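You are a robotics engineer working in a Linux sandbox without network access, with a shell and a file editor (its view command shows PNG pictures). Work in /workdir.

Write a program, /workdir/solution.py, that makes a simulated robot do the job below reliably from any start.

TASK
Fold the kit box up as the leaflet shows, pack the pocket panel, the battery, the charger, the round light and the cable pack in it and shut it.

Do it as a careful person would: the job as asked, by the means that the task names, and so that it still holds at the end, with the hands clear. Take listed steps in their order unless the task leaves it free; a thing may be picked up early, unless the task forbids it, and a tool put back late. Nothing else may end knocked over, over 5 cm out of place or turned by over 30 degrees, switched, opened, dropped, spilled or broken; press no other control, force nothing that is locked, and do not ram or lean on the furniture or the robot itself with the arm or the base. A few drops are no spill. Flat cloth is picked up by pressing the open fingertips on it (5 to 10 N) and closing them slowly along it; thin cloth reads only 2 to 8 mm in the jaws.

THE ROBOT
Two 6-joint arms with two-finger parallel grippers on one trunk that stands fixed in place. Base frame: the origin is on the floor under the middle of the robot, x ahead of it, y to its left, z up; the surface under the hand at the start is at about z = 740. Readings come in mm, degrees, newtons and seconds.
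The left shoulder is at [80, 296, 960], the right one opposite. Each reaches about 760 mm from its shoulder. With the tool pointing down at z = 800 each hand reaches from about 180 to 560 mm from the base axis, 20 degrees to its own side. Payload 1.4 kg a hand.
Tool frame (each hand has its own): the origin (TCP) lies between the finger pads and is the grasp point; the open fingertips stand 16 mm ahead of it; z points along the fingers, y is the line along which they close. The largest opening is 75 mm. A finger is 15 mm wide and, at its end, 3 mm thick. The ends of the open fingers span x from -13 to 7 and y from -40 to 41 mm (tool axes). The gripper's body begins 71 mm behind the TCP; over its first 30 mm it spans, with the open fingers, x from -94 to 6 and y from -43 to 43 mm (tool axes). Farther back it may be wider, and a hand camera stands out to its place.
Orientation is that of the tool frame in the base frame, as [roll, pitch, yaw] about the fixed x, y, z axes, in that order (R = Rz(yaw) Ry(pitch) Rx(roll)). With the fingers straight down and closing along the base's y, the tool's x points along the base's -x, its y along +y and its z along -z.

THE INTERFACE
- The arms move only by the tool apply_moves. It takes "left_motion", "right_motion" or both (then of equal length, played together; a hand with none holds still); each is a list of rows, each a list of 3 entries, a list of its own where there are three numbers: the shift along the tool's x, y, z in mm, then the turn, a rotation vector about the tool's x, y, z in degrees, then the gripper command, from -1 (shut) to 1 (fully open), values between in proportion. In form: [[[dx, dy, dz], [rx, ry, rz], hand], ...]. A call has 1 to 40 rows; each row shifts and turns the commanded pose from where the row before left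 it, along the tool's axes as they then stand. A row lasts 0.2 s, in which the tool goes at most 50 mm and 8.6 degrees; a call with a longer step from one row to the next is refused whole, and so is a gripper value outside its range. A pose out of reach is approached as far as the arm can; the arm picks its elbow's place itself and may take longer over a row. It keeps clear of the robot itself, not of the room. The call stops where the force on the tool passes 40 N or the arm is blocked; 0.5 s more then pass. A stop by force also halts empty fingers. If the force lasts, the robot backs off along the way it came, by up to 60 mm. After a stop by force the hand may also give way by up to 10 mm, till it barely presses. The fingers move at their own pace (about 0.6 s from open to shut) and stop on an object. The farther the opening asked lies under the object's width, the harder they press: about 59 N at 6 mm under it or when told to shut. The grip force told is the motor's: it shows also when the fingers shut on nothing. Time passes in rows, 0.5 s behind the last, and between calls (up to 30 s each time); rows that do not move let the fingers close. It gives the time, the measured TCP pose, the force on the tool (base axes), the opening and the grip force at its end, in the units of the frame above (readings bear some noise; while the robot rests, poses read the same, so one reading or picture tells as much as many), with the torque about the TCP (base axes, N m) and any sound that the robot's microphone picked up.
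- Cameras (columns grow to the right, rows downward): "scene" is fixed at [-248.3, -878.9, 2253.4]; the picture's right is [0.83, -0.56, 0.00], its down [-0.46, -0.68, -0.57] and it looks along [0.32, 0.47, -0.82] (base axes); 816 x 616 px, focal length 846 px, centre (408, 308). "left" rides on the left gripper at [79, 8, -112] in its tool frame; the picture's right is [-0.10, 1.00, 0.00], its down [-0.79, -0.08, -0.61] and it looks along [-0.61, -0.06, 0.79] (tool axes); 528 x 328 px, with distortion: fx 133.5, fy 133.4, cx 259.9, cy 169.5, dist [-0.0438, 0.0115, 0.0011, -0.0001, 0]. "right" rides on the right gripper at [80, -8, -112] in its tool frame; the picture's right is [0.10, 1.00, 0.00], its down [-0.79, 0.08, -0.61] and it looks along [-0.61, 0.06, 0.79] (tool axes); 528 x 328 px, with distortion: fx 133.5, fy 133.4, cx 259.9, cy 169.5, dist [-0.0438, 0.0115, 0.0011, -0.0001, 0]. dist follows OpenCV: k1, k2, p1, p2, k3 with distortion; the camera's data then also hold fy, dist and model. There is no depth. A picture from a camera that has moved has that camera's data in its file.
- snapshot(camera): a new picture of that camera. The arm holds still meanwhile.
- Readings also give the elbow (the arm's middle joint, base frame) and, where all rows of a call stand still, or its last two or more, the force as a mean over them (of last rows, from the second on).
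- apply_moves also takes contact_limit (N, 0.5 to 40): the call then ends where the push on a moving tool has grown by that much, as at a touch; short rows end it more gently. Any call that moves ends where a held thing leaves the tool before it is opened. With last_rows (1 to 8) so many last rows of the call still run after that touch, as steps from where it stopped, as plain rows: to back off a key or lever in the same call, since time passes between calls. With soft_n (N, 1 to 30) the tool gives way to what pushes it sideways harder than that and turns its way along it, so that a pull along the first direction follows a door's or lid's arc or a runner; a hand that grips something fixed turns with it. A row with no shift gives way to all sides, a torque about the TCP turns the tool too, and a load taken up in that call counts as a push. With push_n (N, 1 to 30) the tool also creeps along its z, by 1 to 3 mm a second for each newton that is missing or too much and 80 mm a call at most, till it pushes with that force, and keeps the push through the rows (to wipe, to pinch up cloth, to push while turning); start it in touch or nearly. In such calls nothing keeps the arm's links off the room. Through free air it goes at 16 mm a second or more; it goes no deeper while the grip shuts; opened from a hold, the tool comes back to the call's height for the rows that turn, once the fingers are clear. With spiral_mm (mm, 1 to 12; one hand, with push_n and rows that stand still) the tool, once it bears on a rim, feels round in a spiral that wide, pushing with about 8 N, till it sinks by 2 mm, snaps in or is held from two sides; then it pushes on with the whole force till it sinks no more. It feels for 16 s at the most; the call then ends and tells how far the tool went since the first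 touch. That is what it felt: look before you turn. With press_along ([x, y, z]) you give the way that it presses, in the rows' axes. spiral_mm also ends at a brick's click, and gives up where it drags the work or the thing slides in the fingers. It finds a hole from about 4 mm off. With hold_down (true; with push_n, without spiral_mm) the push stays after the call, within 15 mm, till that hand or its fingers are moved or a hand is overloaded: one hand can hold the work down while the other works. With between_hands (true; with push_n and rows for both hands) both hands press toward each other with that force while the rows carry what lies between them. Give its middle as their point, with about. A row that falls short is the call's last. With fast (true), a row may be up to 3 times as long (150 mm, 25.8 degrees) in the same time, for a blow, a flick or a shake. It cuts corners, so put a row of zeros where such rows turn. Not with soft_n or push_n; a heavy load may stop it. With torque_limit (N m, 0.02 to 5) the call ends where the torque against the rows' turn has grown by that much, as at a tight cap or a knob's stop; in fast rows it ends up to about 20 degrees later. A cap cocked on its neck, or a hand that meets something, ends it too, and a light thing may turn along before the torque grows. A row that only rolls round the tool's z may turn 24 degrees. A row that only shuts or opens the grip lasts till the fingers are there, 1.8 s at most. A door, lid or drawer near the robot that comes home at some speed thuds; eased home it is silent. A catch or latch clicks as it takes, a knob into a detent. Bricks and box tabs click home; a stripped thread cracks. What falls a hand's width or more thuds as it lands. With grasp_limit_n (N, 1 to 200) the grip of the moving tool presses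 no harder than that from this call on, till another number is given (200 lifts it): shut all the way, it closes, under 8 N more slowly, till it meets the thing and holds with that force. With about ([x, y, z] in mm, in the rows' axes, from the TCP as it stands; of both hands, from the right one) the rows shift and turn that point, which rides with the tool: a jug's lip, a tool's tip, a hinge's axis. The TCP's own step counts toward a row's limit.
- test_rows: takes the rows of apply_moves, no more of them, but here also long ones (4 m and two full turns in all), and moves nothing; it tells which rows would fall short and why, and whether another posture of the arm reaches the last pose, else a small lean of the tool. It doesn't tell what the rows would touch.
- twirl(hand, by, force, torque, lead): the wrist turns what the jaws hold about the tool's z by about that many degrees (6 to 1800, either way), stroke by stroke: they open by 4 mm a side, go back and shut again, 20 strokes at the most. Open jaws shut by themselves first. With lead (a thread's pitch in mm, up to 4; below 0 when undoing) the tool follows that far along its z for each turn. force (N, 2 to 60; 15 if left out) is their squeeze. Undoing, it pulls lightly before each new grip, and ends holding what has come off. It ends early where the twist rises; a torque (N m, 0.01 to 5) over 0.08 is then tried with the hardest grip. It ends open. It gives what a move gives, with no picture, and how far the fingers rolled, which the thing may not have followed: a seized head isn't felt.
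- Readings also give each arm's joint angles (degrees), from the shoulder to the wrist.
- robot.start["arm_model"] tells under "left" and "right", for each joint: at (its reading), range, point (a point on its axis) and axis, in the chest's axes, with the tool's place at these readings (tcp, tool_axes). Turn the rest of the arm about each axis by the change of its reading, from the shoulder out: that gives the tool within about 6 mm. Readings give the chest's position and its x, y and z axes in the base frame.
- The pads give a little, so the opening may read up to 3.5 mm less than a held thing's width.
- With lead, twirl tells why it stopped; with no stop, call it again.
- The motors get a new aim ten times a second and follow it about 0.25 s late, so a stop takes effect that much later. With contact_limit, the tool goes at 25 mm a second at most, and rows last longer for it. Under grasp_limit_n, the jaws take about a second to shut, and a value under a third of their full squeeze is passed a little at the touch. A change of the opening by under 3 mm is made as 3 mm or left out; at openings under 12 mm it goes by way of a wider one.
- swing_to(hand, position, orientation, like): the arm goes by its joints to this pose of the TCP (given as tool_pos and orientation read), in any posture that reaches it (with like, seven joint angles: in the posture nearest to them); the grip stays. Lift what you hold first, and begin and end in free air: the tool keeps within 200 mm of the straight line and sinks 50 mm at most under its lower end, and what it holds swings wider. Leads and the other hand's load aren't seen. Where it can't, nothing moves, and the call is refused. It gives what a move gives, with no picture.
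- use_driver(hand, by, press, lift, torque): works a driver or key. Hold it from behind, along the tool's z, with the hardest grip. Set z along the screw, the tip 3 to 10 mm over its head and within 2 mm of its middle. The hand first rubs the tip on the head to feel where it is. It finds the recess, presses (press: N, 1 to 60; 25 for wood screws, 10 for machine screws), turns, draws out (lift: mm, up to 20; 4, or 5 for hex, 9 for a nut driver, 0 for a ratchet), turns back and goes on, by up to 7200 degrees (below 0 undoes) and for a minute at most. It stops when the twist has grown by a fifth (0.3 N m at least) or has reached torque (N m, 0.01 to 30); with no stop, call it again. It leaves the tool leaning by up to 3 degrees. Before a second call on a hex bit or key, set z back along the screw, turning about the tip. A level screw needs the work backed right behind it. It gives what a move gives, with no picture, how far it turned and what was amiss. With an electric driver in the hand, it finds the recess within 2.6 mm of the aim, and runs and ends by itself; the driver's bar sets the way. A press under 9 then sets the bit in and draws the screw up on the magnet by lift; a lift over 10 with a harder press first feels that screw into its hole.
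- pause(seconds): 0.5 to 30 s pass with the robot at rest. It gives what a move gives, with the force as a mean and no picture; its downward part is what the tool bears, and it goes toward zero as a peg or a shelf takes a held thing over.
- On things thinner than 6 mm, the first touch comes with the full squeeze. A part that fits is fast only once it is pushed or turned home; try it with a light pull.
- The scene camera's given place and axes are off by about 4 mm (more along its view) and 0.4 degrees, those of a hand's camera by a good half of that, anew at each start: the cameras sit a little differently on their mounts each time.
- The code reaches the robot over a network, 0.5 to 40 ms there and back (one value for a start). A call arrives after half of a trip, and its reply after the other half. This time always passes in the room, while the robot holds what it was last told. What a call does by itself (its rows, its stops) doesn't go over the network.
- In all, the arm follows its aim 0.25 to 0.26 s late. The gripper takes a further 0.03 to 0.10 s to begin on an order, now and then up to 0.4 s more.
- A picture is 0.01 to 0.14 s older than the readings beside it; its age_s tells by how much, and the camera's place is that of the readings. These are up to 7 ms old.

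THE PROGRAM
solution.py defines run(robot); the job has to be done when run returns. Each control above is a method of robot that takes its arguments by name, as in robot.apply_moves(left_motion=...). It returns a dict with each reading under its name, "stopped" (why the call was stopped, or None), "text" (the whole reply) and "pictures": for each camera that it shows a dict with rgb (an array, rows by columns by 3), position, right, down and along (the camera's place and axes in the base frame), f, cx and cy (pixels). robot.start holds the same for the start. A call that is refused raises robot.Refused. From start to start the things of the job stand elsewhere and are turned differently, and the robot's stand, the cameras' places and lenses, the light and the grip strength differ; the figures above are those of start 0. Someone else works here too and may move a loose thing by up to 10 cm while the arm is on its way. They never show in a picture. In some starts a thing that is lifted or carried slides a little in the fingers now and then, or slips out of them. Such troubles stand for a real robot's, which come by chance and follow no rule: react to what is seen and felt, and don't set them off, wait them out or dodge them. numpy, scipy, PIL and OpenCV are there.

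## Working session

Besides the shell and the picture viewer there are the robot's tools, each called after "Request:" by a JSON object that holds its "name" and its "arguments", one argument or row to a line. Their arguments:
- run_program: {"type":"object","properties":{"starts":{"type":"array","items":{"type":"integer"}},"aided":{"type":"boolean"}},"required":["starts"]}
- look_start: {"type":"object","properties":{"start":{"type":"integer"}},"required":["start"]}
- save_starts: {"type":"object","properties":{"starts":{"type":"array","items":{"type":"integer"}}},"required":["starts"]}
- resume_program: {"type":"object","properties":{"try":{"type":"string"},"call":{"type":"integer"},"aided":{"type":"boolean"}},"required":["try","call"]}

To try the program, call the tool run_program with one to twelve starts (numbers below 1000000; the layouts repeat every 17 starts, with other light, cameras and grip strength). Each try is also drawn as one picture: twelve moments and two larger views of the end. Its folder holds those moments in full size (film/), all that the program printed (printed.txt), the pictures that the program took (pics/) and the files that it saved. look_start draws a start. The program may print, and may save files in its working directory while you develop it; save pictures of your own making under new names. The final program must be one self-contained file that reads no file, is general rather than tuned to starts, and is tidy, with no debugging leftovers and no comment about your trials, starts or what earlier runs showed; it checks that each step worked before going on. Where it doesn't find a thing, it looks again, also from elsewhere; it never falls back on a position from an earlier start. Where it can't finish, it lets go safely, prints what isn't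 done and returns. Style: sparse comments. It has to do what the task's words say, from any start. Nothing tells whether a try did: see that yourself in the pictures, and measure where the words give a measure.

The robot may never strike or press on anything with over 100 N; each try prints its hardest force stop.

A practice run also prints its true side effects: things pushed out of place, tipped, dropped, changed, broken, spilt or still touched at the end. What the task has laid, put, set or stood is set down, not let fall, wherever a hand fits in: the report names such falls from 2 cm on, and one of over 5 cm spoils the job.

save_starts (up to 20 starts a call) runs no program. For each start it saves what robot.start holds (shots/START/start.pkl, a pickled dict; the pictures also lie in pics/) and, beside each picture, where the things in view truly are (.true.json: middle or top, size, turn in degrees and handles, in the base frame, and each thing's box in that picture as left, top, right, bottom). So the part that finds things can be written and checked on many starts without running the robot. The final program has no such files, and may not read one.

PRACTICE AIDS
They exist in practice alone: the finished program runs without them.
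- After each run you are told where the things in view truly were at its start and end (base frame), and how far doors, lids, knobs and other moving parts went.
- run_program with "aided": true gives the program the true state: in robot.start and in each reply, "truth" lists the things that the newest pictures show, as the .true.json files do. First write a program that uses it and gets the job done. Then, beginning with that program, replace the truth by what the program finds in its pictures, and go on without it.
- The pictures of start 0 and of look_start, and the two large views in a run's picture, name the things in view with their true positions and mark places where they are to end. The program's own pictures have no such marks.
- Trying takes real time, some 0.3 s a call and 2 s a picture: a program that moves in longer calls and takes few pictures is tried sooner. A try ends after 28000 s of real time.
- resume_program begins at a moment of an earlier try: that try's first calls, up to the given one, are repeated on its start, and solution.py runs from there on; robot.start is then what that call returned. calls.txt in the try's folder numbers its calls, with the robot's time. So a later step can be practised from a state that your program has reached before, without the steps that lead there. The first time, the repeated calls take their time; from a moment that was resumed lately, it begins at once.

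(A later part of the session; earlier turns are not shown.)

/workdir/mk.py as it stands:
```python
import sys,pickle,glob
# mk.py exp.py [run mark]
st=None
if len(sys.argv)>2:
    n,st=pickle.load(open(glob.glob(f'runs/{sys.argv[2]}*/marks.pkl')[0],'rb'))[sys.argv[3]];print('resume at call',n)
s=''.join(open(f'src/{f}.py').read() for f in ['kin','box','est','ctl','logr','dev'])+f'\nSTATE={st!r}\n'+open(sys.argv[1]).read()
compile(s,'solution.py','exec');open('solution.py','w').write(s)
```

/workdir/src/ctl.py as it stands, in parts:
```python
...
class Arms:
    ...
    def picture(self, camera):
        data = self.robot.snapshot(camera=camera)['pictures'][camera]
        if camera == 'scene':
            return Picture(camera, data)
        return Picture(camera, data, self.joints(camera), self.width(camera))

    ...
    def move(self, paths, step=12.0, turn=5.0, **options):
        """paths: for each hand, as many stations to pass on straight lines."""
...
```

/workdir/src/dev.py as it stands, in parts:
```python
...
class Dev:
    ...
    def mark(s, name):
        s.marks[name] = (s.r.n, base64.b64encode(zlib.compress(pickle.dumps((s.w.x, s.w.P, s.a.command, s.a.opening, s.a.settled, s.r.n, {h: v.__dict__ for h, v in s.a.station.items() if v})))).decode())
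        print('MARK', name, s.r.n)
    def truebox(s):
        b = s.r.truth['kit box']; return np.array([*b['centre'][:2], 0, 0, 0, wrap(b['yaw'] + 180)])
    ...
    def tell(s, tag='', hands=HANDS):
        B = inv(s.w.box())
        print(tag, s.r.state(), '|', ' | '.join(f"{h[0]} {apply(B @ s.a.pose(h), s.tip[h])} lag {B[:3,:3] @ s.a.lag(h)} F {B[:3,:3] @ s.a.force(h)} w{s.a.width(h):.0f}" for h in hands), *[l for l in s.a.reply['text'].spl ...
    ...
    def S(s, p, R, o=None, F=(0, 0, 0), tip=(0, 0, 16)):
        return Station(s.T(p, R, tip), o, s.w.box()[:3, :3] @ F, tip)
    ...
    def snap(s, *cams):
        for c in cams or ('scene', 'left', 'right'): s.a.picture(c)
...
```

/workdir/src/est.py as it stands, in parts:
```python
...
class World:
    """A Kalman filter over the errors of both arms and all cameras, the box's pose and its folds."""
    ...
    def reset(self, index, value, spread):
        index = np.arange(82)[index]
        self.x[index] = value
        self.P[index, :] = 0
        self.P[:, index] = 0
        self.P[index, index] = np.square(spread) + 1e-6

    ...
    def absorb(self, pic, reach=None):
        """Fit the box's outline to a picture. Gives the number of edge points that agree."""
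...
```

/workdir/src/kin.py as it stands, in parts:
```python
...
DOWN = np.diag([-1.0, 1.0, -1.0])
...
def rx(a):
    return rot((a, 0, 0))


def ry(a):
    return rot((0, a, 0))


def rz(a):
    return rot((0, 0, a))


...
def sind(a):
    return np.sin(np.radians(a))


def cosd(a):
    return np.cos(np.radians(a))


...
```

```bash
cd /workdir && cat src/est.py src/ctl.py
```

```text
def small(v):
    return frame(rot(v[3:6]), v[:3])


def camera_mount(hand):
    s = SIDE[hand]
    right, along = unit([-0.0973 * s, 0.9953, 0]), unit([-0.6091, -0.05955 * s, 0.7908])
    return frame(np.array([right, np.cross(along, right), along]).T, (79.5, 7.85 * s, -112))


class Picture:
    def __init__(self, camera, data, q=None, opening=None):
        self.camera, self.data, self.q, self.opening = camera, data, q, opening
        self.rgb = cv2.GaussianBlur(data['rgb'].astype('f4'), (0, 0), 0.6)
        u, _, v = np.linalg.svd(np.array([data['right'], data['down'], data['along']]).T)
        self.given = frame(u @ v, data['position'])
        self.focal = np.array([data['f'], data.get('fy', data['f'])])
        self.centre = np.array([data['cx'], data['cy']]) - 0.5
        self.dist = np.array(data.get('dist', np.zeros(5)), float)

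    def project(self, X):
        z = np.maximum(X[..., 2], 1e-3)
        x, y = X[..., 0] / z, X[..., 1] / z
        k1, k2, p1, p2, k3 = self.dist
        r = np.minimum(x * x + y * y, 9)
        d = 1 + r * (k1 + r * (k2 + r * k3))
        bent = [x * d + 2 * p1 * x * y + p2 * (r + 2 * x * x), y * d + p1 * (r + 2 * y * y) + 2 * p2 * x * y]
        return np.stack(bent, -1) * self.focal + self.centre

    def rays(self, pixels):
        X = np.concatenate([(pixels - self.centre) / self.focal, np.ones(pixels.shape[:-1] + (1,))], -1)
        for _ in range(8 if self.dist.any() else 0):
            X[..., :2] += 0.8 * (pixels - self.project(X)) / self.focal
        return X / np.linalg.norm(X, axis=-1, keepdims=True)

    def shows(self, pixels, border=3):
        return ((pixels > border) & (pixels < np.array(self.rgb.shape[1::-1]) - 1 - border)).all(-1)

    def sample(self, pixels):
        return cv2.remap(self.rgb, pixels.astype('f4'), None, cv2.INTER_LINEAR)


def warmth(rgb):
    return (rgb[..., 0] - rgb[..., 2]) / (rgb[..., 0] + rgb[..., 2] + 10)


class World:
    """A Kalman filter over the errors of both arms and all cameras, the box's pose and its folds."""
    ARM = {'left': slice(0, 28), 'right': slice(28, 56)}
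    SCENE, BOX, FOLDS = slice(56, 62), slice(62, 68), slice(68, 82)
    # joint offsets, play, sag, the arm's foot, the camera's mount
    PLAY = np.array([0.15, 0.04, 0.04, 0.08, 0.12, 0.2])
    ARM_SPREAD = np.r_[1.5, 1.5, 1.5, 3, 3, 3, PLAY, 0.08, 0.1, 0.3, 0.5, 6, 6, 6, 1, 1, 1, 3, 2, 3, 0.3, 0.3, 0.3]
    SAG = np.array([0.03, 0.05, 0.35, 0.8])

    def __init__(self):
        self.x = np.zeros(82)
        spread = np.r_[self.ARM_SPREAD, self.ARM_SPREAD, 4, 4, 9, 0.35, 0.35, 0.35, np.zeros(20)]
        self.P = np.diag(spread ** 2 + 1e-6)

    def tool(self, hand, q, x=None):
        e = (self.x if x is None else x)[self.ARM[hand]]
        T, points, axes = chain(hand, q)
        masses = np.array([1.47, 0.98, 0.47, 1.1])
        centres = np.array([points[1:3].mean(0), points[2:4].mean(0), points[4], apply(T, (-44, 0, -105))])
        q = q + e[:6] + e[6:12]
        for j in range(1, 5):
            arm = masses[j - 1:] @ (centres[j - 1:] - points[j])
            q[j] += (self.SAG[j - 1] + e[11 + j]) * 9.81e-3 * (arm[0] * axes[j, 1] - arm[1] * axes[j, 0])
        foot = frame(None, points[0])
        return foot @ small(e[16:22]) @ inv(foot) @ fk(hand, q)

    def reading_for(self, hand, T):
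        """The pose that the motors read when the tool truly is at T."""
        M = T
        for _ in range(3):
            q = ik(hand, M)[0]
            M = T @ inv(self.tool(hand, q)) @ fk(hand, q)
        return M

    def camera(self, pic, x=None):
        x = self.x if x is None else x
        if pic.camera == 'scene':
            return pic.given @ small(x[self.SCENE])
        return self.tool(pic.camera, pic.q, x) @ small(x[self.ARM[pic.camera]][22:]) @ camera_mount(pic.camera)

    def box(self, x=None):
        b = (self.x if x is None else x)[self.BOX]
        return frame(rz(b[5]) @ rot((b[3], b[4], 0)), b[:3] + (0, 0, TABLE))

    def fold(self, name):
        return self.x[self.FOLDS][CREASES.index(name)]

    def reset(self, index, value, spread):
        index = np.arange(82)[index]
        self.x[index] = value
        self.P[index, :] = 0
        self.P[:, index] = 0
        self.P[index, index] = np.square(spread) + 1e-6

    def expect(self, name, angle, spread):
        self.reset(self.FOLDS.start + CREASES.index(name), angle, spread)

    def loosen(self, shift, turn):
        self.P[self.BOX, self.BOX] += np.diag(np.square([shift, shift, 0, 0, 0, turn]))

    def arm_moved(self, hand):
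        start = self.ARM[hand].start
        self.reset(slice(start + 6, start + 12), 0, self.PLAY)

    def view(self, pic):
        """The box in the camera's frame, and how that pose and the folds change with the state."""
        M = inv(self.camera(pic)) @ self.box()
        G = np.zeros((20, 82))
        G[6:, self.FOLDS] = np.eye(14)
        for i in np.r_[self.ARM.get(pic.camera, self.SCENE), self.BOX]:
            x = self.x.copy()
            x[i] += 0.01
            D = inv(M) @ inv(self.camera(pic, x)) @ self.box(x)
            G[:6, i] = np.r_[D[:3, 3], np.degrees([D[2, 1], D[0, 2], D[1, 0]])] / 0.01
        return M, G

    def absorb(self, pic, reach=None):
        """Fit the box's outline to a picture. Gives the number of edge points that agree."""
        M, G = self.view(pic)
        S = G @ self.P @ G.T + 1e-8 * np.eye(20)
        fit = fit_outline(pic, M, self.x[self.FOLDS], S, reach)
        if fit is None:
            return 0
        pose, folds, information, pull, count = fit
        prior = self.x.copy()
        for _ in range(2):
            D = inv(M) @ pose
            miss = np.r_[D[:3, 3], rotvec(D[:3, :3]), folds - self.x[self.FOLDS]] + G @ (self.x - prior)
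            gain = self.P @ G.T @ np.linalg.inv(np.eye(20) + information @ G @ self.P @ G.T)
            self.x = prior + gain @ (information @ miss + pull)
            P = self.P - gain @ information @ G @ self.P
            M, G = self.view(pic)
        self.P = (P + P.T) / 2
        return count


def visible_edges(pic, M, folds):
    """Outline points that the camera sees: pixels, outward normals, what lies behind, and their derivatives."""
    local = panel_poses(folds)
    poses = np.array([M @ local[name] for name in NAMES])
    R, t = poses[EDGE_OWNER, :3, :3], poses[EDGE_OWNER, :3, 3]
    X = np.einsum('nij,nj->ni', R, EDGE_POINTS) + t
    out, up = np.einsum('nij,nj->ni', R, EDGE_NORMALS), R[:, :, 2]
    from_above, rim_seen = ((X + up * CARD / 2) * up).sum(1) < 0, (X * out).sum(1) < 0
    X = X + up * np.where(rim_seen, np.where(from_above, 1, CARD - 1), np.where(from_above, CARD, 0))[:, None]
    u = pic.project(X)
    keep = (X[:, 2] > 15) & pic.shows(u)
    X, u, out, up, from_above, owner = (a[keep] for a in (X, u, out, up, from_above, EDGE_OWNER))
    along = pic.project(X + 0.3 * np.cross(up, out)) - u
    n = along[:, ::-1] * (-1, 1) * np.where(from_above, 1, -1)[:, None]
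    n /= np.linalg.norm(n, axis=1, keepdims=True) + 1e-12
    behind, far = cast(poses, pic.rays(np.vstack([u + 1.5 * n, u + 3.5 * n, u - 0.5 * n])))
    behind, far = behind.reshape(3, -1), far.reshape(3, -1)
    seen = far.min(0) > np.linalg.norm(X, axis=1) - 6
    slope = np.stack([((pic.project(X + 0.1 * e) - u) * n).sum(1) * 10 for e in np.eye(3)], 1)
    J = np.zeros((len(X), 20))
    J[:, :3] = slope @ M[:3, :3]
    J[:, 3:6] = np.radians(np.cross(X - M[:3, 3], slope)) @ M[:3, :3]
    for k, name in enumerate(NAMES):
        own = owner == k
        while name != 'base':
            parent, point, axis, _ = PANELS[name]
            T = poses[NAMES.index(name)]
            J[own, 5 + NAMES.index(name)] = np.radians(np.cross(X[own] - apply(T, point), slope[own]) @ T[:3, :3] @ axis)
            name = parent
    return u[seen], n[seen], behind[:2].max(0)[seen], J[seen], owner[seen]


def find_edges(pic, u, n, reach):
    """Along each normal, the offset of the step from card to table, and whether there is one."""
    s = np.arange(-reach - 3, reach + 3.01, 0.5)
    rgb = pic.sample(u[:, None] + s[None, :, None] * n[:, None])
    colour, warm = rgb[..., 0] - rgb[..., 2], warmth(rgb)
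    step = (colour[:, 5:-7] - colour[:, 7:-5]) * ((warm[:, :-12] > 0.1) & (warm[:, 12:] < -0.05))
    best, top = step.argmax(1), step.max(1)
    near = abs(np.arange(step.shape[1]) - best[:, None]) < 4
    weight = np.clip(step - 0.6 * top[:, None], 0, None) * near
    return weight @ s[6:-6] / (weight.sum(1) + 1e-9), top > 6


def fit_outline(pic, M, folds, S, reach):
    prior = np.linalg.inv(S)
    d = np.zeros(20)
    for _ in range(12):
        u, n, behind, J, _ = visible_edges(pic, M @ small(d), folds + d[6:])
        u, n, J = u[behind < 0], n[behind < 0], J[behind < 0]
        if len(u) < 12:
            return None
        if reach is None:
            reach = np.clip(2.5 * np.percentile(np.sqrt(((J @ S) * J).sum(1)), 85), 4, 30)
        e, found = find_edges(pic, u, n, round(reach))
        J, e = J[found], e[found]
        move = np.zeros(20)
        for _ in range(8):
            w = 1 / (1 + ((e - J @ move) / max(0.5, reach / 5)) ** 2) ** 2 / 0.8 ** 2
            information = J.T @ (J * w[:, None])
            move = np.linalg.solve(information + prior, J.T @ (w * e) - prior @ d)
        d += move
        if reach <= 2.5:
            break
        reach = max(2.5, reach * 0.7)
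    count = int((abs(e - J @ move) < 0.8).sum())
    if count < max(12, 0.6 * len(e)):
        return None
    return M @ small(d), folds + d[6:], information, prior @ d, count


class Failed(Exception):
    pass


STIFFNESS = np.array([240, 320, 240, 20, 16, 12.0])


class Station:
    """A pose of the tool, an opening, and a force to exert at a point of the tool."""

    def __init__(self, pose, opening=None, force=(0, 0, 0), point=(0, 0, 0)):
        self.pose, self.opening = pose, opening
        self.load = np.r_[force, np.cross(pose[:3, :3] @ point, force) / 1000]


class Arms:
    """Moves the tools to true poses, by way of the world's picture of the arms' errors."""

    def __init__(self, robot, world):
        self.robot, self.world, self.reply = robot, world, robot.start
        self.command = {h: read_pose(self.reply, h) for h in HANDS}
        self.opening = {h: min(75.0, self.reply[h + '_grip_width']) for h in HANDS}
        self.settled = {h: 1 for h in HANDS}
        self.station = {h: None for h in HANDS}

    def joints(self, hand):
        return ik(hand, read_pose(self.reply, hand))[0]

    def pose(self, hand):
        return self.world.tool(hand, self.joints(hand))

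    def aim(self, hand):
        return self.world.tool(hand, ik(hand, self.command[hand])[0])

    def force(self, hand):
        return np.array(self.reply[hand + '_ft_force'])

    def width(self, hand):
        return self.reply[hand + '_grip_width']

    def lag(self, hand):
        return (read_pose(self.reply, hand) - self.command[hand])[:3, 3]

    def picture(self, camera):
        data = self.robot.snapshot(camera=camera)['pictures'][camera]
        if camera == 'scene':
            return Picture(camera, data)
        return Picture(camera, data, self.joints(camera), self.width(camera))

    def play(self, tracks, free=False, **options):
        """tracks: for each hand, a commanded pose and an opening for each row. True if all rows ran."""
        count = len(next(iter(tracks.values())))
        size = int(np.ceil(count / np.ceil(count / 40)))
        self.sounds = ''
        for first in range(0, count, size):
            motions = {}
            for hand, track in tracks.items():
                rows = motions[hand + '_motion'] = []
                for T, opening in track[first:first + size]:
                    D = inv(self.command[hand]) @ T
                    rows.append([D[:3, 3].tolist(), rotvec(D[:3, :3]).tolist(), float(np.clip(opening / 37.5 - 1, -1, 1))])
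                    self.command[hand], self.opening[hand] = T, opening
                self.world.arm_moved(hand)
                self.station[hand] = None
            self.reply = self.robot.apply_moves(**motions, **options)
            self.robot.log[-1][2]['cmd'] = dict(self.command)  # DEV
            short = [h for h in HANDS if any(key.startswith(h + ' hand out of reach') for key in self.reply)]
            if short or self.reply['stopped']:
                print('!!', self.reply['stopped'], [v for k, v in self.reply.items() if 'out of reach' in k])  # DEV
                for hand in tracks if self.reply['stopped'] else short:
                    self.command[hand], self.settled[hand] = read_pose(self.reply, hand), 1
                return False
        for hand in tracks if free else ():
            self.settled[hand] = min(self.settled[hand] + 1, 5)
            self.command[hand] = between(self.command[hand], read_pose(self.reply, hand), 1 / self.settled[hand])
        return True

    def command_for(self, hand, T, load):
        """The command under which the tool stands at T and exerts this force and torque."""
        M = self.world.reading_for(hand, T)
        q, margin = ik(hand, M)
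        q = q + jacobian(hand, q).T @ np.r_[np.degrees(load[:3]) / 1000, load[3:]] / np.radians(STIFFNESS)
        if min(margin, (q - Q_LOW).min(), (Q_HIGH - q).min()) < 0.5:
            print('reach', hand, q, margin, T[:3, 3])  # DEV
            raise Failed(f'the {hand} hand does not reach')
        return fk(hand, q)

    def move(self, paths, step=12.0, turn=5.0, **options):
        """paths: for each hand, as many stations to pass on straight lines."""
        at = {h: self.station[h] or Station(self.aim(h)) for h in paths}
        opening = {h: self.opening[h] for h in paths}
        tracks = {h: [] for h in paths}
        for goals in zip(*paths.values()):
            count = 1
            for hand, goal in zip(paths, goals):
                d, a = gap(at[hand].pose, goal.pose)
                count = max(count, *np.ceil([d / step, a / turn, np.linalg.norm(goal.load - at[hand].load) / 4]))
            for hand, goal in zip(paths, goals):
                wide = opening[hand] if goal.opening is None else goal.opening
                for t in np.arange(1, count + 1) / count:
                    T, load = between(at[hand].pose, goal.pose, t), at[hand].load * (1 - t) + goal.load * t
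                    tracks[hand].append((self.command_for(hand, T, load), opening[hand] * (1 - t) + wide * t))
                at[hand], opening[hand] = goal, wide
        done = self.play(tracks, **options)
        if done:
            self.station.update(at)
        return done

    def swing(self, goals):
        """Through free air, by the joints."""
        ends = {h: (ik(h, self.command[h])[0], ik(h, self.world.reading_for(h, T))[0]) for h, (T, _) in goals.items()}
        count = 2
        while True:
            ease = (1 - np.cos(np.linspace(0, np.pi, count + 1))) / 4 + np.linspace(0, 0.5, count + 1)
            poses = {h: [fk(h, a + (b - a) * t) for t in ease] for h, (a, b) in ends.items()}
            worst = max(max(d / 45, a / 14) for p in poses.values() for d, a in map(gap, p, p[1:]))
            if worst <= 1:
                break
            count = int(np.ceil(count * worst))
        tracks = {h: [(T, self.opening[h] if goals[h][1] is None else goals[h][1]) for T in poses[h][1:]] for h in goals}
        return self.play(tracks, free=True, fast=True)
```

```bash
cd /workdir && cat src/logr.py src/dev.py && ls exp && cat exp/e3.py && cat mont.py && ls runs
```

```text
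import pickle, time
np.set_printoptions(precision=1, suppress=True, linewidth=200)
class Logged:
    def __init__(s, robot):
        s.r = robot; s.start = robot.start; s.Refused = robot.Refused
        s.log = [('start', {}, s.strip(robot.start))]; s.n = 0; s.t0 = time.time()
        s.truth = {t['name']: t for t in robot.start.get('truth', [])}; s.fresh = set(s.truth)
    def strip(s, r):
        r = dict(r); r['pictures'] = {k: {a: b for a, b in v.items() if a != 'rgb'} for k, v in r.get('pictures', {}).items()}
        return r
    def __getattr__(s, name):
        def f(**kw):
            r = getattr(s.r, name)(**kw); s.n += 1
            s.log.append((name, kw, s.strip(r)))
            s.fresh = set()
            for t in r.get('truth', []): s.truth[t['name']] = t; s.fresh.add(t['name'])
            return r
        return f
    def save(s):
        pickle.dump(s.log, open('log.pkl', 'wb')); print('real', round(time.time() - s.t0), 'cpu', round(time.process_time()))
    def state(s):
        if not s.truth: return ''
        b = s.truth['kit box']
        return f"#{s.n} box {' '.join(f'{v:.0f}' for v in b['centre'])} {b['yaw']:.0f} t{b['tilt']} " + ' '.join(''.join(w[0] for w in n.split()[2:]).replace('bw','BW').replace('fw','FW') + f"={s.truth[n]['now']:.{int(abs(s.truth[n]['now'])<10)}f}" for n in sorted(s.fresh) if 'now' in s.truth[n] and abs(s.truth[n]['now']) > .4)


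import base64, zlib, traceback
class Dev:
    def __init__(s, robot):
        s.r = robot; s.w = World(); s.a = Arms(robot, s.w); s.marks = {}
        if STATE:
            d = pickle.loads(zlib.decompress(base64.b64decode(STATE)))
            s.w.x, s.w.P, s.a.command, s.a.opening, s.a.settled, robot.n = d[:6]
            for h, v in (d[6] if len(d) > 6 else {}).items():
                s.a.station[h] = Station(np.eye(4)); s.a.station[h].__dict__ = v
    def mark(s, name):
        s.marks[name] = (s.r.n, base64.b64encode(zlib.compress(pickle.dumps((s.w.x, s.w.P, s.a.command, s.a.opening, s.a.settled, s.r.n, {h: v.__dict__ for h, v in s.a.station.items() if v})))).decode())
        print('MARK', name, s.r.n)
    def truebox(s):
        b = s.r.truth['kit box']; return np.array([*b['centre'][:2], 0, 0, 0, wrap(b['yaw'] + 180)])
    def calibrate(s):
        s.a.swing({h: (frame(DOWN, (280, SIDE[h] * 450, 960)), 75) for h in HANDS})
        s.w.reset(World.BOX, s.truebox(), [.3, .3, 0, 0, 0, .3])
        print('scene', s.w.absorb(s.a.picture('scene')))
        c = apply(s.w.box(), (0, -75, 0))
        for side, pitch, roll, z in [(0, 0, 0, 130), (25, -20, 80, 90), (0, -30, -80, 90), (30, 10, -60, 60), (-15, 0, 70, 60), (0, -35, 0, 60)]:
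            goals = {}
            for h in HANDS:
                k = SIDE[h]; p = c + s.w.box()[:3, 1] * np.sign(s.w.box()[1, 1]) * k * 170 + (0, 0, z)
                yaw = atan2d(p[1] - 300 * k, p[0] - 60)
                T = frame(rz(yaw) @ ry(pitch) @ rx(-k * side) @ rz(-k * roll) @ DOWN, p)
                if ik(h, T)[1] > 5: goals[h] = (T, 75)
            if goals: s.a.swing(goals)
            print([s.w.absorb(s.a.picture(h)) for h in goals], end=' ')
        np.set_printoptions(precision=2)
        for h in HANDS: print(h, s.w.x[World.ARM[h]][22:], np.sqrt(np.diag(s.w.P))[World.ARM[h]][22:])
        np.set_printoptions(precision=1)
        print(s.w.x[World.BOX], s.truebox())
        s.a.swing({h: (frame(DOWN, (330, SIDE[h] * 250, 900)), 75) for h in HANDS})
        s.mark('cal')
    def tell(s, tag='', hands=HANDS):
        B = inv(s.w.box())
        print(tag, s.r.state(), '|', ' | '.join(f"{h[0]} {apply(B @ s.a.pose(h), s.tip[h])} lag {B[:3,:3] @ s.a.lag(h)} F {B[:3,:3] @ s.a.force(h)} w{s.a.width(h):.0f}" for h in hands), *[l for l in s.a.reply['text'].split('\n') if 'click' in l or 'thud' in l or 'sound' in l])
    tip = {h: (0, 0, 16) for h in HANDS}
    def T(s, p, R, tip=(0, 0, 16)):
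        return s.w.box() @ frame(R, p) @ frame(None, -np.array(tip, float))
    def S(s, p, R, o=None, F=(0, 0, 0), tip=(0, 0, 16)):
        return Station(s.T(p, R, tip), o, s.w.box()[:3, :3] @ F, tip)
    def sync(s): s.w.reset(World.BOX, s.truebox(), [.3, .3, 0, 0, 0, .3])
    def snap(s, *cams):
        for c in cams or ('scene', 'left', 'right'): s.a.picture(c)
def run(robot):
    robot = Logged(robot); d = Dev(robot)
    try: main(d)
    except Exception: traceback.print_exc()
    finally: robot.save(); pickle.dump(d.marks, open('marks.pkl', 'wb'))
e1.py
e2.py
e3.py
def main(d):
    a=d.a
    tip=d.tip['left']=(0,-37.5,16)
    Y=40
    Rf=lambda t:ry(-t)@rz(-90)@DOWN
    d.w.reset(World.BOX,d.truebox(),[1,1,0,0,0,.5]);print(d.w.absorb(a.picture('left')),d.w.x[World.BOX])
    def go(*ps,**k):
        a.move({'left':[d.S(p,Rf(t),75,F,tip) for p,F,t in ps],'right':[d.S((20,-20,4),rx(35)@rz(60)@DOWN,0,(-F[0]*.5,0,-20)) for p,F,t in ps]},**k)
    Z=(0,0,0)
    go(((-158,Y,6),Z,8),((-156.5,Y,0.5),Z,8),step=3)
    P=lambda f,r: (-101.5-r*cosd(f)-1*sind(f),Y,1.5+r*sind(f)-1*cosd(f))
    go((P(0,53),(8,0,0),8));d.tell('push',['left'])
    go((P(4,53),(8,0,1.5),8));d.tell('lift',['left'])
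    go((P(2,53),(5,0,0),8),(P(2,56),Z,8));d.tell('rel',['left'])
    go(((-157,Y,3),Z,25),((-156,Y,1),Z,25),((-154.6,Y,1),(8,0,0),25));d.tell('push',['left'])
    for f,t in ((3,25),(6,35),(10,50),(20,50),(30,50)):
        go((P(f,50),(6 if f<20 else 3,0,2),t),step=3); d.tell(f,['left'])
    last=30
    for f in (45,60,90,110,130,150):
        go(*[(P(g,42),Z,40) for g in range(last,f+1,5)],step=6); d.tell(f,['left'])
        last=max(10,f-70)
        go(*[(P(g,42),Z,40) for g in range(f-10,last-1,-10)],step=8); d.tell('  rel',[])
        if f==90: d.snap('scene'); d.r.pause(seconds=10);d.tell('  10s',[])
import sys,cv2,numpy as np,glob
# mont.py out cols scale files...
out,cols,sc=sys.argv[1],int(sys.argv[2]),float(sys.argv[3])
ims=[]
for f in sys.argv[4:]:
    crop=None
    if ':' in f: f,c=f.split(':'); crop=list(map(int,c.split(',')))
    im=cv2.imread(f)
    if crop: im=im[crop[1]:crop[3],crop[0]:crop[2]]
    im=cv2.resize(im,None,fx=sc,fy=sc,interpolation=cv2.INTER_CUBIC if sc>1 else cv2.INTER_AREA)
    im=(255*(im/255.)**.7).astype('u1')
    cv2.putText(im,f.split('/')[-1][:-4],(3,14),0,.5,(0,255,255),1)
    ims.append(im)
H=max(i.shape[0] for i in ims);W=max(i.shape[1] for i in ims)
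o=np.zeros((H*((len(ims)+cols-1)//cols),W*cols,3),'u1')
for k,i in enumerate(ims): o[k//cols*H:k//cols*H+i.shape[0],k%cols*W:k%cols*W+i.shape[1]]=i
cv2.imwrite(out,o)
002_start13
003_start12
003_start16
003_start3
004_start7
005_start7
006_start7
007_start7
008_start7
009_start7
010_start7
```

View /workdir/start0/pics/000_scene.png

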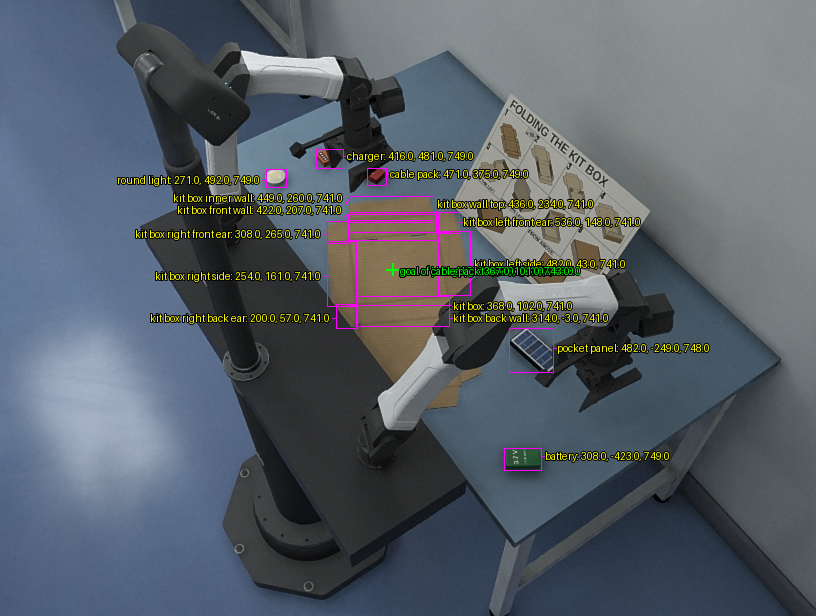

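```bash
cd /workdir && ls tmp pics | head -80; python3 - <<'E'
import json,glob
for s in range(17):
    t=json.load(open(glob.glob(f'shots/{s}/pics/*scene.true.json')[0]))
    t=t if isinstance(t,list) else t.get('things',t)
    d={x['name']:x for x in t}
    print(s,d['kit box']['centre'][:2],d['kit box']['yaw'],{k[:3]:[round(c) for c in v['centre'][:2]]+[round(v.get('yaw',0))] for k,v in d.items() if not k.startswith('kit') and 'centre' in v})
print(json.dumps(t)[:3000])
E
```

```text
pics:

tmp:
a.py
an1.py
an2.py
an3.py
b.py
cal.pkl
flat.py
k.py
leaf8.png
m0.png
m1.png
m2.png
m3.png
o.png
o2.png
rect1.png
rect10.png
rect13.png
rect15.png
rect16.png
rect7.png
rect8.png
rect9.png
0 [368.0, 102.0] 153.0 {'poc': [482, -249, -173], 'bat': [308, -423, 58], 'cha': [416, 481, -90], 'rou': [271, 492, -163], 'cab': [471, 375, 19]}
1 [459.0, 45.0] 162.0 {'poc': [685, -296, -27], 'bat': [478, -503, 75], 'cha': [672, 298, 32], 'rou': [517, 392, 165], 'cab': [565, 468, 86]}
2 [449.0, 128.0] -172.0 {'poc': [702, -288, 114], 'bat': [467, -313, 8], 'cha': [601, 472, 151], 'rou': [467, 512, 149], 'cab': [373, 399, -176]}
3 [418.0, 99.0] 176.0 {'poc': [614, -240, 37], 'bat': [360, -354, -117], 'cha': [642, 182, -112], 'rou': [500, 467, 55], 'cab': [312, 369, -174]}
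4 [428.0, -20.0] -172.0 {'poc': [430, -478, -140], 'bat': [280, -438, -90], 'cha': [295, 359, -55], 'rou': [485, 368, 6], 'cab': [512, 265, 176]}
5 [312.0, -6.0] -177.0 {'poc': [521, -407, -94], 'bat': [523, -518, -165], 'cha': [212, 313, -4], 'rou': [395, 323, -27], 'cab': [289, 366, -3]}
6 [327.0, -120.0] -2.0 {'poc': [537, -484, -35], 'bat': [361, -492, -75], 'cha': [435, 366, 145], 'rou': [265, 299, -45], 'cab': [332, 369, -83]}
7 [473.0, 50.0] 179.0 {'poc': [641, -398, 122], 'bat': [412, -359, -60], 'cha': [467, 505, 126], 'rou': [622, 303, -10], 'cab': [352, 330, -107]}
8 [371.0, 74.0] 168.0 {'poc': [553, -254, 26], 'bat': [245, -333, -162], 'cha': [391, 332, 163], 'rou': [312, 352, 153], 'cab': [539, 414, 32]}
9 [510.0, 133.0] -176.0 {'poc': [695, -396, -93], 'bat': [415, -338, 56], 'cha': [569, 448, -167], 'rou': [387, 381, 154], 'cab': [665, 337, -94]}
10 [369.0, -11.0] -167.0 {'poc': [444, -465, 156], 'bat': [269, -525, 149], 'cha': [210, 394, 18], 'rou': [394, 300, -176], 'cab': [274, 253, -124]}
11 [477.0, 65.0] -172.0 {'poc': [514, -450, 162], 'bat': [386, -375, 91], 'cha': [662, 310, 40], 'rou': [575, 333, -20], 'cab': [337, 395, 148]}
12 [412.0, 143.0] -178.0 {'poc': [402, -459, 92], 'bat': [360, -338, -9], 'cha': [332, 403, 103], 'rou': [311, 508, 156], 'cab': [667, 451, -42]}
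13 [500.0, 67.0] 172.0 {'poc': [602, -424, 95], 'bat': [470, -425, -147], 'cha': [350, 321, -130], 'rou': [443, 339, 95], 'cab': [547, 397, -67]}
14 [443.0, 36.0] 146.0 {'poc': [530, -412, 94], 'bat': [319, -409, -70], 'cha': [325, 328, -120], 'rou': [556, 411, -175], 'cab': [603, 285, 142]}
15 [354.0, 116.0] -160.0 {'poc': [488, -418, -6], 'bat': [263, -311, -91], 'cha': [535, 372, 143], 'rou': [242, 524, -114], 'cab': [245, 368, -149]}
16 [407.0, -53.0] -178.0 {'poc': [635, -478, 166], 'bat': [439, -460, 153], 'cha': [588, 388, 43], 'rou': [572, 290, -117], 'cab': [468, 235, 63]}
[{"name": "kit box", "centre": [407.0, -53.0, 741.0], "size": [203.0, 183.0, 3.0], "yaw": -178.0, "tilt": 0, "foot_top_z": [740.0, 743.0], "box": [367, 242, 510, 385]}, {"name": "pocket panel", "centre": [635.0, -478.0, 748.0], "size": [52.0, 110.0, 16.0], "yaw": 166.0, "tilt": 0, "foot_top_z": [740.0, 756.0], "box": [553, 101, 615, 137]}, {"name": "kit box inside", "top": [407.0, -55.0, 743.0], "size": [176.0, 146.0], "yaw": -178.0}, {"name": "battery", "centre": [439.0, -460.0, 749.0], "size": [38.0, 68.0, 19.0], "yaw": 153.0, "tilt": 0, "foot_top_z": [740.0, 759.0], "box": [607, 195, 647, 218]}, {"name": "charger", "centre": [588.0, 388.0, 749.0], "size": [40.0, 56.0, 18.0], "yaw": 43.0, "tilt": 0, "foot_top_z": [740.0, 758.0], "box": [151, 303, 188, 341]}, {"name": "round light", "centre": [572.0, 290.0, 749.0], "size": [48.0, 48.0, 18.0], "yaw": -117.0, "tilt": 0, "foot_top_z": [740.0, 758.0], "box": [210, 294, 239, 322]}, {"name": "cable pack", "centre": [468.0, 235.0, 749.0], "size": [36.0, 60.0, 18.0], "yaw": 63.0, "tilt": 0, "foot_top_z": [740.0, 758.0], "box": [262, 329, 287, 365]}, {"name": "kit box right lid wing", "centre": [297.0, -292.0, 741.0], "handles": [[281.0, -304.0, 741.0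]], "moves": "turns", "axis": [-0.03, 1.0, 0.0], "pivot": [317.0, -288.0, 741.0], "now": 0.0, "shut_open": [90.0, 0.0], "box": [538, 283, 619, 331]}, {"name": "kit box lid flap", "centre": [417.0, -393.0, 741.0], "handles": [[418.0, -408.0, 741.0]], "moves": "turns", "axis": [-1.0, -0.03, 0.0], "pivot": [417.0, -371.0, 741.0], "now": 0.0, "shut_open": [90.0, 0.0], "box": [565, 191, 634, 279]}, {"name": "kit box lid", "centre": [414.0, -285.0, 741.0], "moves": "turns", "axis": [-1.0, -0.03, 0.0], "pivot": [412.0, -198.0, 741.0], "now": 0.0, "shut_open": [90.0, 0.0], "box": [483, 194, 618, 323]}, {"name": "kit box right back ear", "centre": [283.0, -175.0, 741.0], "handles": [[288.0, -197.0, 741.0]], "moves": "turns", "axis": [-1.0, -0.03, 0.0], "pivot": [281.0, -145.0, 741.0], "now": 0.0, "shut_open": [90.0, 0.0], "box": [509, 326, 549, 364]}, {"name": "kit box back wall", "centre": [411.0, -172.0, 741.0], "moves": "turns", "axis": [-1.0, -0.03, 0.0], "pivot": [410.0, -145.0, 741.0], "now": -0.0, "shut_open": [90.0, 0.0], "box": [456, 230, 536, 338]}, {"name": "kit box left lid wing", "centre": [532.0, -284.0, 741.0], "handles": [[549.0, -296.0, 741.0]], "moves": "turns", "axis": [0.03, -1.0, 0.0], "pivot": [511.0, -282.0, 741.0], "now": 0.0, "shut_open": [90.0, 0.0], "box": [484, 180, 560, 231]}, {"name": "kit box inner wall", "centre": [402.0, 124.0, 741.0], "handles": [[401.0, 142.0, 741.0]], "moves": "turns", "axis": [1.0, 0.03, 0.0], "pivot": [403.0, 98.0, 741.0], "now": -0.0, "shut_open": [90.0, 0.0], "box": [313, 300, 386, 410]}]
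```

View /workdir/tmp/leaf8.png

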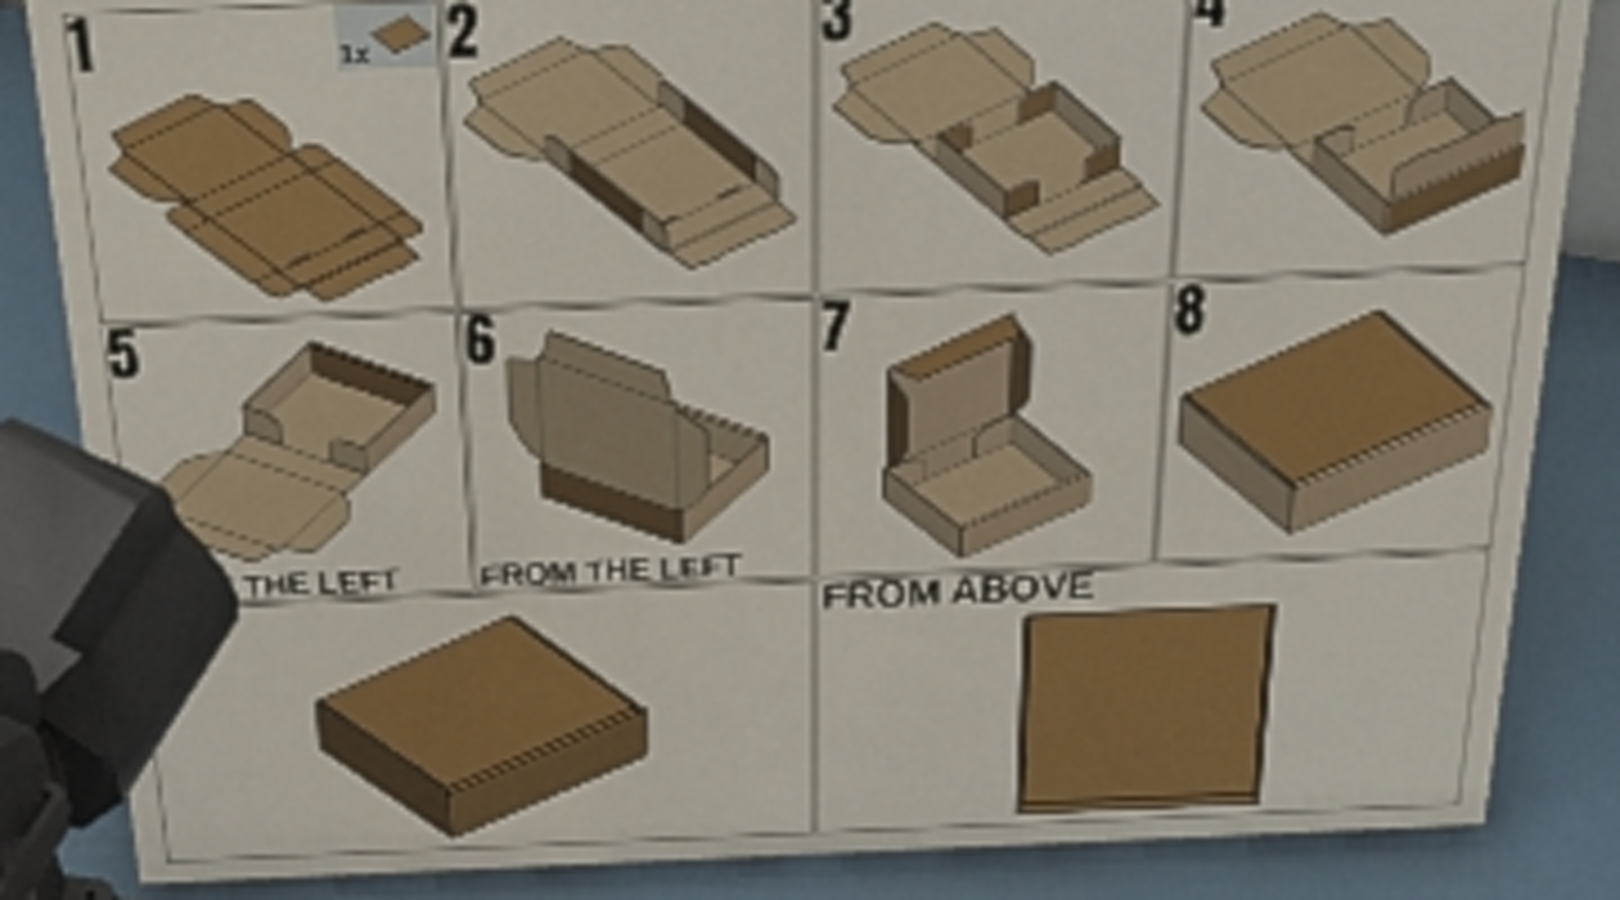

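```bash
cd /workdir && cat exp/e1.py exp/e2.py; cat runs/010_start7/printed.txt; ls runs/010_start7 runs/010_start7/*/; cat runs/009_start7/printed.txt
```

```text
def main(d):
    d.calibrate()
    a=d.a
    a.swing({'right':(d.T((0,-40,40),rx(15)@DOWN),0),'left':(d.T((0,225,40),DOWN),0)})
    for z in (10,6,4,2,0,-2,-4,-6):
        a.move({'right':[(d.T((0,-40,z+3),rx(15)@DOWN),0)],'left':[(d.T((0,225,z),DOWN),0)]}); d.tell(z)
    d.mark('held')
def main(d):
    a=d.a
    a.move({'right':[(d.T((0,-40,-8),rx(15)@DOWN),0)],'left':[(d.T((0,225,30),DOWN),0)]}); d.tell()
    tip=(0,37.5,16)
    for th,push in ((20,5),(35,5),(50,5),(20,10),(35,10),(50,10)):
        R=rx(-th)@DOWN
        def go(*ps,**k): a.move({'left':[(d.T(p,R,tip),75) for p in ps]},**k)
        go((0,215,30),(0,212,5),free=True)
        go((0,212,-1),(0,203-push,-1),step=3); d.tell(('push',th,push))
        go((0,203-push,8),step=2); d.tell('up8')
        go((0,200-push,16),step=2); d.tell('up16'); d.snap('left')
        go((0,215,16)); d.tell('back')
146 [475.   53.1  -0.   -0.   -0.   -1.1]
push #35 box 475 53 741 179 t0 rs=0.6 | l [-151.5   40.6    2.3] lag [-23.2   6.6  -5.2] F [-8.8  0.2  0.3] w75
lift #36 box 475 53 741 179 t0 rs=3.7 | l [-151.2   40.4    5.6] lag [-23.3   6.1  -6.3] F [-5.3 -0.4 -2.2] w75
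rel #37 box 475 53 741 179 t0 rs=1.4 | l [-157.3   40.6    1.6] lag [ 0.2  0.6 -0.9] F [ 1.5 -0.7  0.2] w75
push #38 box 475 53 741 179 t0 rs=1.2 | l [-152.6   41.1    2.8] lag [-18.8   6.4  -9.4] F [-4.5 -1.   1.4] w75
3 #39 box 475 53 741 179 t0 rs=3.0 | l [-152.4   41.2    4.2] lag [-17.9   5.3  -9.3] F [-7.5  0.7 -0.1] w75
6 #40 box 475 53 741 179 t0 rs=0.7 | l [-146.1   39.6    9.4] lag [-9.6  3.2 -7.1] F [ 0.2 -1.2 -2.1] w75
10 #41 box 475 53 741 179 t0 rs=0.7 | l [-140.5   38.2   18.8] lag [-0.7  0.8 -0.6] F [-0.6 -0.   2.1] w75
20 #42 box 475 53 741 179 t0 rs=0.7 | l [-142.1   38.6   23.9] lag [-0.3 -0.  -0.2] F [ 0.2 -1.1 -1.5] w75
30 #43 box 475 53 741 179 t0 rs=0.7 | l [-138.8   38.6   31.2] lag [-0.6  0.  -0.9] F [ 0.4  0.  -0.6] w75
45 #44 box 475 53 741 179 t0 rs=0.7 | l [-131.8   40.1   30. ] lag [ 0.1  0.1 -0.5] F [-1.   0.6 -1.4] w75
  rel #45 box 475 53 741 179 t0 rs=0.7 | 
60 #46 box 475 53 741 179 t0 rs=0.7 | l [-124.5   40.9   36.5] lag [-1.2  0.9 -0.9] F [-0.7 -1.2 -1.3] w75
  rel #47 box 475 53 741 179 t0 rs=0.7 | 
90 #48 box 475 53 741 179 t0 rs=0.7 | l [-102.6   39.2   43.2] lag [-0.2 -0.7 -0.2] F [-1.4  1.6  1.1] w75
  rel #49 box 475 53 741 179 t0 rs=0.7 | 
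  10s #51 box 475 53 741 179 t0 rs=0.7 | 
110 #52 box 475 53 741 179 t0 rs=0.7 | l [-87.9  40.4  40.5] lag [ 0.2  0.4 -0.8] F [-1.1  0.8  1. ] w75
  rel #53 box 475 53 741 179 t0 rs=0.7 | 
130 #54 box 475 53 741 179 t0 rs=0.7 | l [-75.5  40.6  34.7] lag [-0.2  0.6  0.3] F [-2.   1.   0.5] w75
  rel #55 box 475 53 741 179 t0 rs=0.7 | 
150 #56 box 475 53 741 179 t0 rs=0.7 | l [-65.6  40.5  24.3] lag [0.  0.6 0.9] F [-1.8  0.9  1.5] w75
  rel #57 box 475 53 741 179 t0 rs=0.7 | 
real 51 cpu 4
runs/010_start7:
calls.txt
film
film.png
log.pkl
marks.pkl
pics
printed.txt
solution.py

runs/010_start7/film/:
00_32s.png
01_40s.png
02_46s.png
03_51s.png
04_56s.png
05_63s.png
06_71s.png
07_82s.png
08_88s.png
09_95s.png
10_101s.png
11_101s.png

runs/010_start7/pics/:
041_left.json
041_left.png
063_scene.json
063_scene.png
146 [475.   53.1  -0.   -0.   -0.   -1.1]
 #34 box 475 53 741 179 t0  | l [-157.3   41.     0.2] lag [-0.1  1.1 -0.3] F [-1.2  1.8  1.2] w75 | r [ 15.6 -21.5  -0.3] lag [ 8.5 23.1 25.7] F [-0.7 -1.5 19.9] w0
push #35 box 475 53 741 179 t0 rs=1.6 | l [-151.5   40.6    2.5] lag [-23.8   6.4  -3.9] F [-4.6 -0.8 -0.8] w75 | r [ 11.6 -21.8  -2. ] lag [25.2 22.9 25.5] F [ 3.4 -2.9 21.2] w0
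3 #36 box 475 53 741 179 t0 rs=3.3 | l [-151.4   40.4    4.5] lag [-24.    6.   -5.4] F [-6.5  0.7 -2.7] w75
6 #37 box 475 53 741 179 t0 rs=5.2 | l [-151.2   40.6    6.1] lag [-24.1   6.2  -6.2] F [-6.7  0.1 -2.3] w75
10 #38 box 475 53 741 179 t0 rs=8.6 | l [-150.9   40.5    9.4] lag [-24.1   6.3  -6.4] F [-6.6 -0.4 -2.9] w75
20 #39 box 475 53 741 179 t0  | l [-126.7   34.4   19.2] lag [-3.4 -0.1 -1.7] F [ 0.8 -1.  -1.9] w75
30 #40 box 475 53 741 179 t0  | l [-122.3   33.2   26.2] lag [-1.5 -1.5 -1.9] F [-0.9 -1.  -0.5] w75
45 #41 box 475 53 741 179 t0  | l [-116.8   35.6   37.4] lag [-0.7  0.5 -0.1] F [-0.2  0.4  0.1] w75
rel #42 box 475 53 741 179 t0  | l [-164.7   40.8    2.3] lag [ 0.2  0.8 -1.6] F [-0.1  0.4  0.4] w75 | r [ 15.1 -21.5  -1.1] lag [ 7.8 23.1 24.9] F [ 1.2 -1.6 21.6] w0
under #43 box 475 53 741 179 t0  | l [-146.1   40.    11.4] lag [-0.7  0.  -0.9] F [ 1.8 -1.4 -2.1] w75 | r [ 15.1 -21.5  -1. ] lag [ 7.9 23.1 25. ] F [ 0.2 -1.4 21.7] w0
60 #44 box 475 53 741 179 t0  | l [-123.6   40.3   36.6] lag [-0.3  0.4 -0.8] F [-0.3 -0.2 -0.4] w75
  rel #45 box 475 53 741 179 t0  | 
90 #46 box 475 53 741 179 t0  | l [-104.7   39.5   42.8] lag [-2.3 -0.3 -0.6] F [-1.5  1.4  1.3] w75
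  rel #47 box 475 53 741 179 t0  | 
  20s #51 box 475 53 741 179 t0  | 
110 #52 box 475 53 741 179 t0  | l [-89.   39.8  40.8] lag [-1.  -0.2 -0.5] F [-2.1  2.  -0.1] w75
  rel #53 box 475 53 741 179 t0  | 
130 #54 box 475 53 741 179 t0  | l [-75.5  39.7  33.4] lag [-0.3 -0.2 -0.9] F [-2.3  2.2  0.6] w75
  rel #55 box 475 53 741 179 t0  | 
150 #56 box 475 53 741 179 t0  | l [-65.9  40.7  23.2] lag [-0.4  0.5 -0. ] F [-0.6  0.3  1.2] w75
  rel #57 box 475 53 741 179 t0  | 
real 67 cpu 4
```

```bash
cd /workdir && cat > exp/e4.py <<'E'
def main(d):
    a=d.a
    tip=d.tip['left']=(0,37.5,16)
    X=-124
    Rf=lambda t:rx(-t)@DOWN
    d.w.reset(World.BOX,d.truebox(),[1,1,0,0,0,.5]);print(d.w.absorb(a.picture('left')),d.w.x[World.BOX])
    def go(*ps,**k):
        a.move({'left':[d.S(p,Rf(t),75,F,tip) for p,F,t in ps]},**k)
    Z=(0,0,0)
    a.move({'left':[d.S((-160,40,40),ry(-8)@rz(-90)@DOWN,75,Z,(0,-37.5,16))]})
    go(((X,155,40),Z,8),turn=8)
    go(((X,153,6),Z,8),((X,151,0.5),Z,8),step=4);d.tell('pre',['left'])
    P=lambda f,r: (X,88.3+r*cosd(f)+1*sind(f),1.5+r*sind(f)-1*cosd(f))
    F=lambda f,n,t:(0,-n*cosd(f)-t*sind(f),-n*sind(f)+t*cosd(f))
    go((P(0,60),F(0,6,0),8));d.tell('push',['left'])
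    for f in (5,10,20,30,40,50):
        go((P(f,60),F(f,6,min(2,f/12)),8),step=4);d.tell(f,['left'])
    go((P(50,64),Z,8),(P(20,75),Z,8),(P(3,75),Z,20));d.tell('rel',['left'])
    d.snap('left','scene')
    go((P(4,50),Z,45));d.tell('under',['left'])
    d.mark('under')
    last=10
    for f in (45,60,75,90,110,130,150):
        go(*[(P(g,45),Z,40) for g in range(last,f+1,5)],step=6); d.tell(f,['left'])
        last=max(10,f-90)
        go(*[(P(g,45),Z,40) for g in range(f-10,last-1,-10)],step=8); d.tell('  rel',[])
        if f==90: d.snap('scene'); d.r.pause(seconds=10);d.tell('  10s',[])
E
python3 mk.py exp/e4.py 007 pre
```

```text
resume at call 32
```

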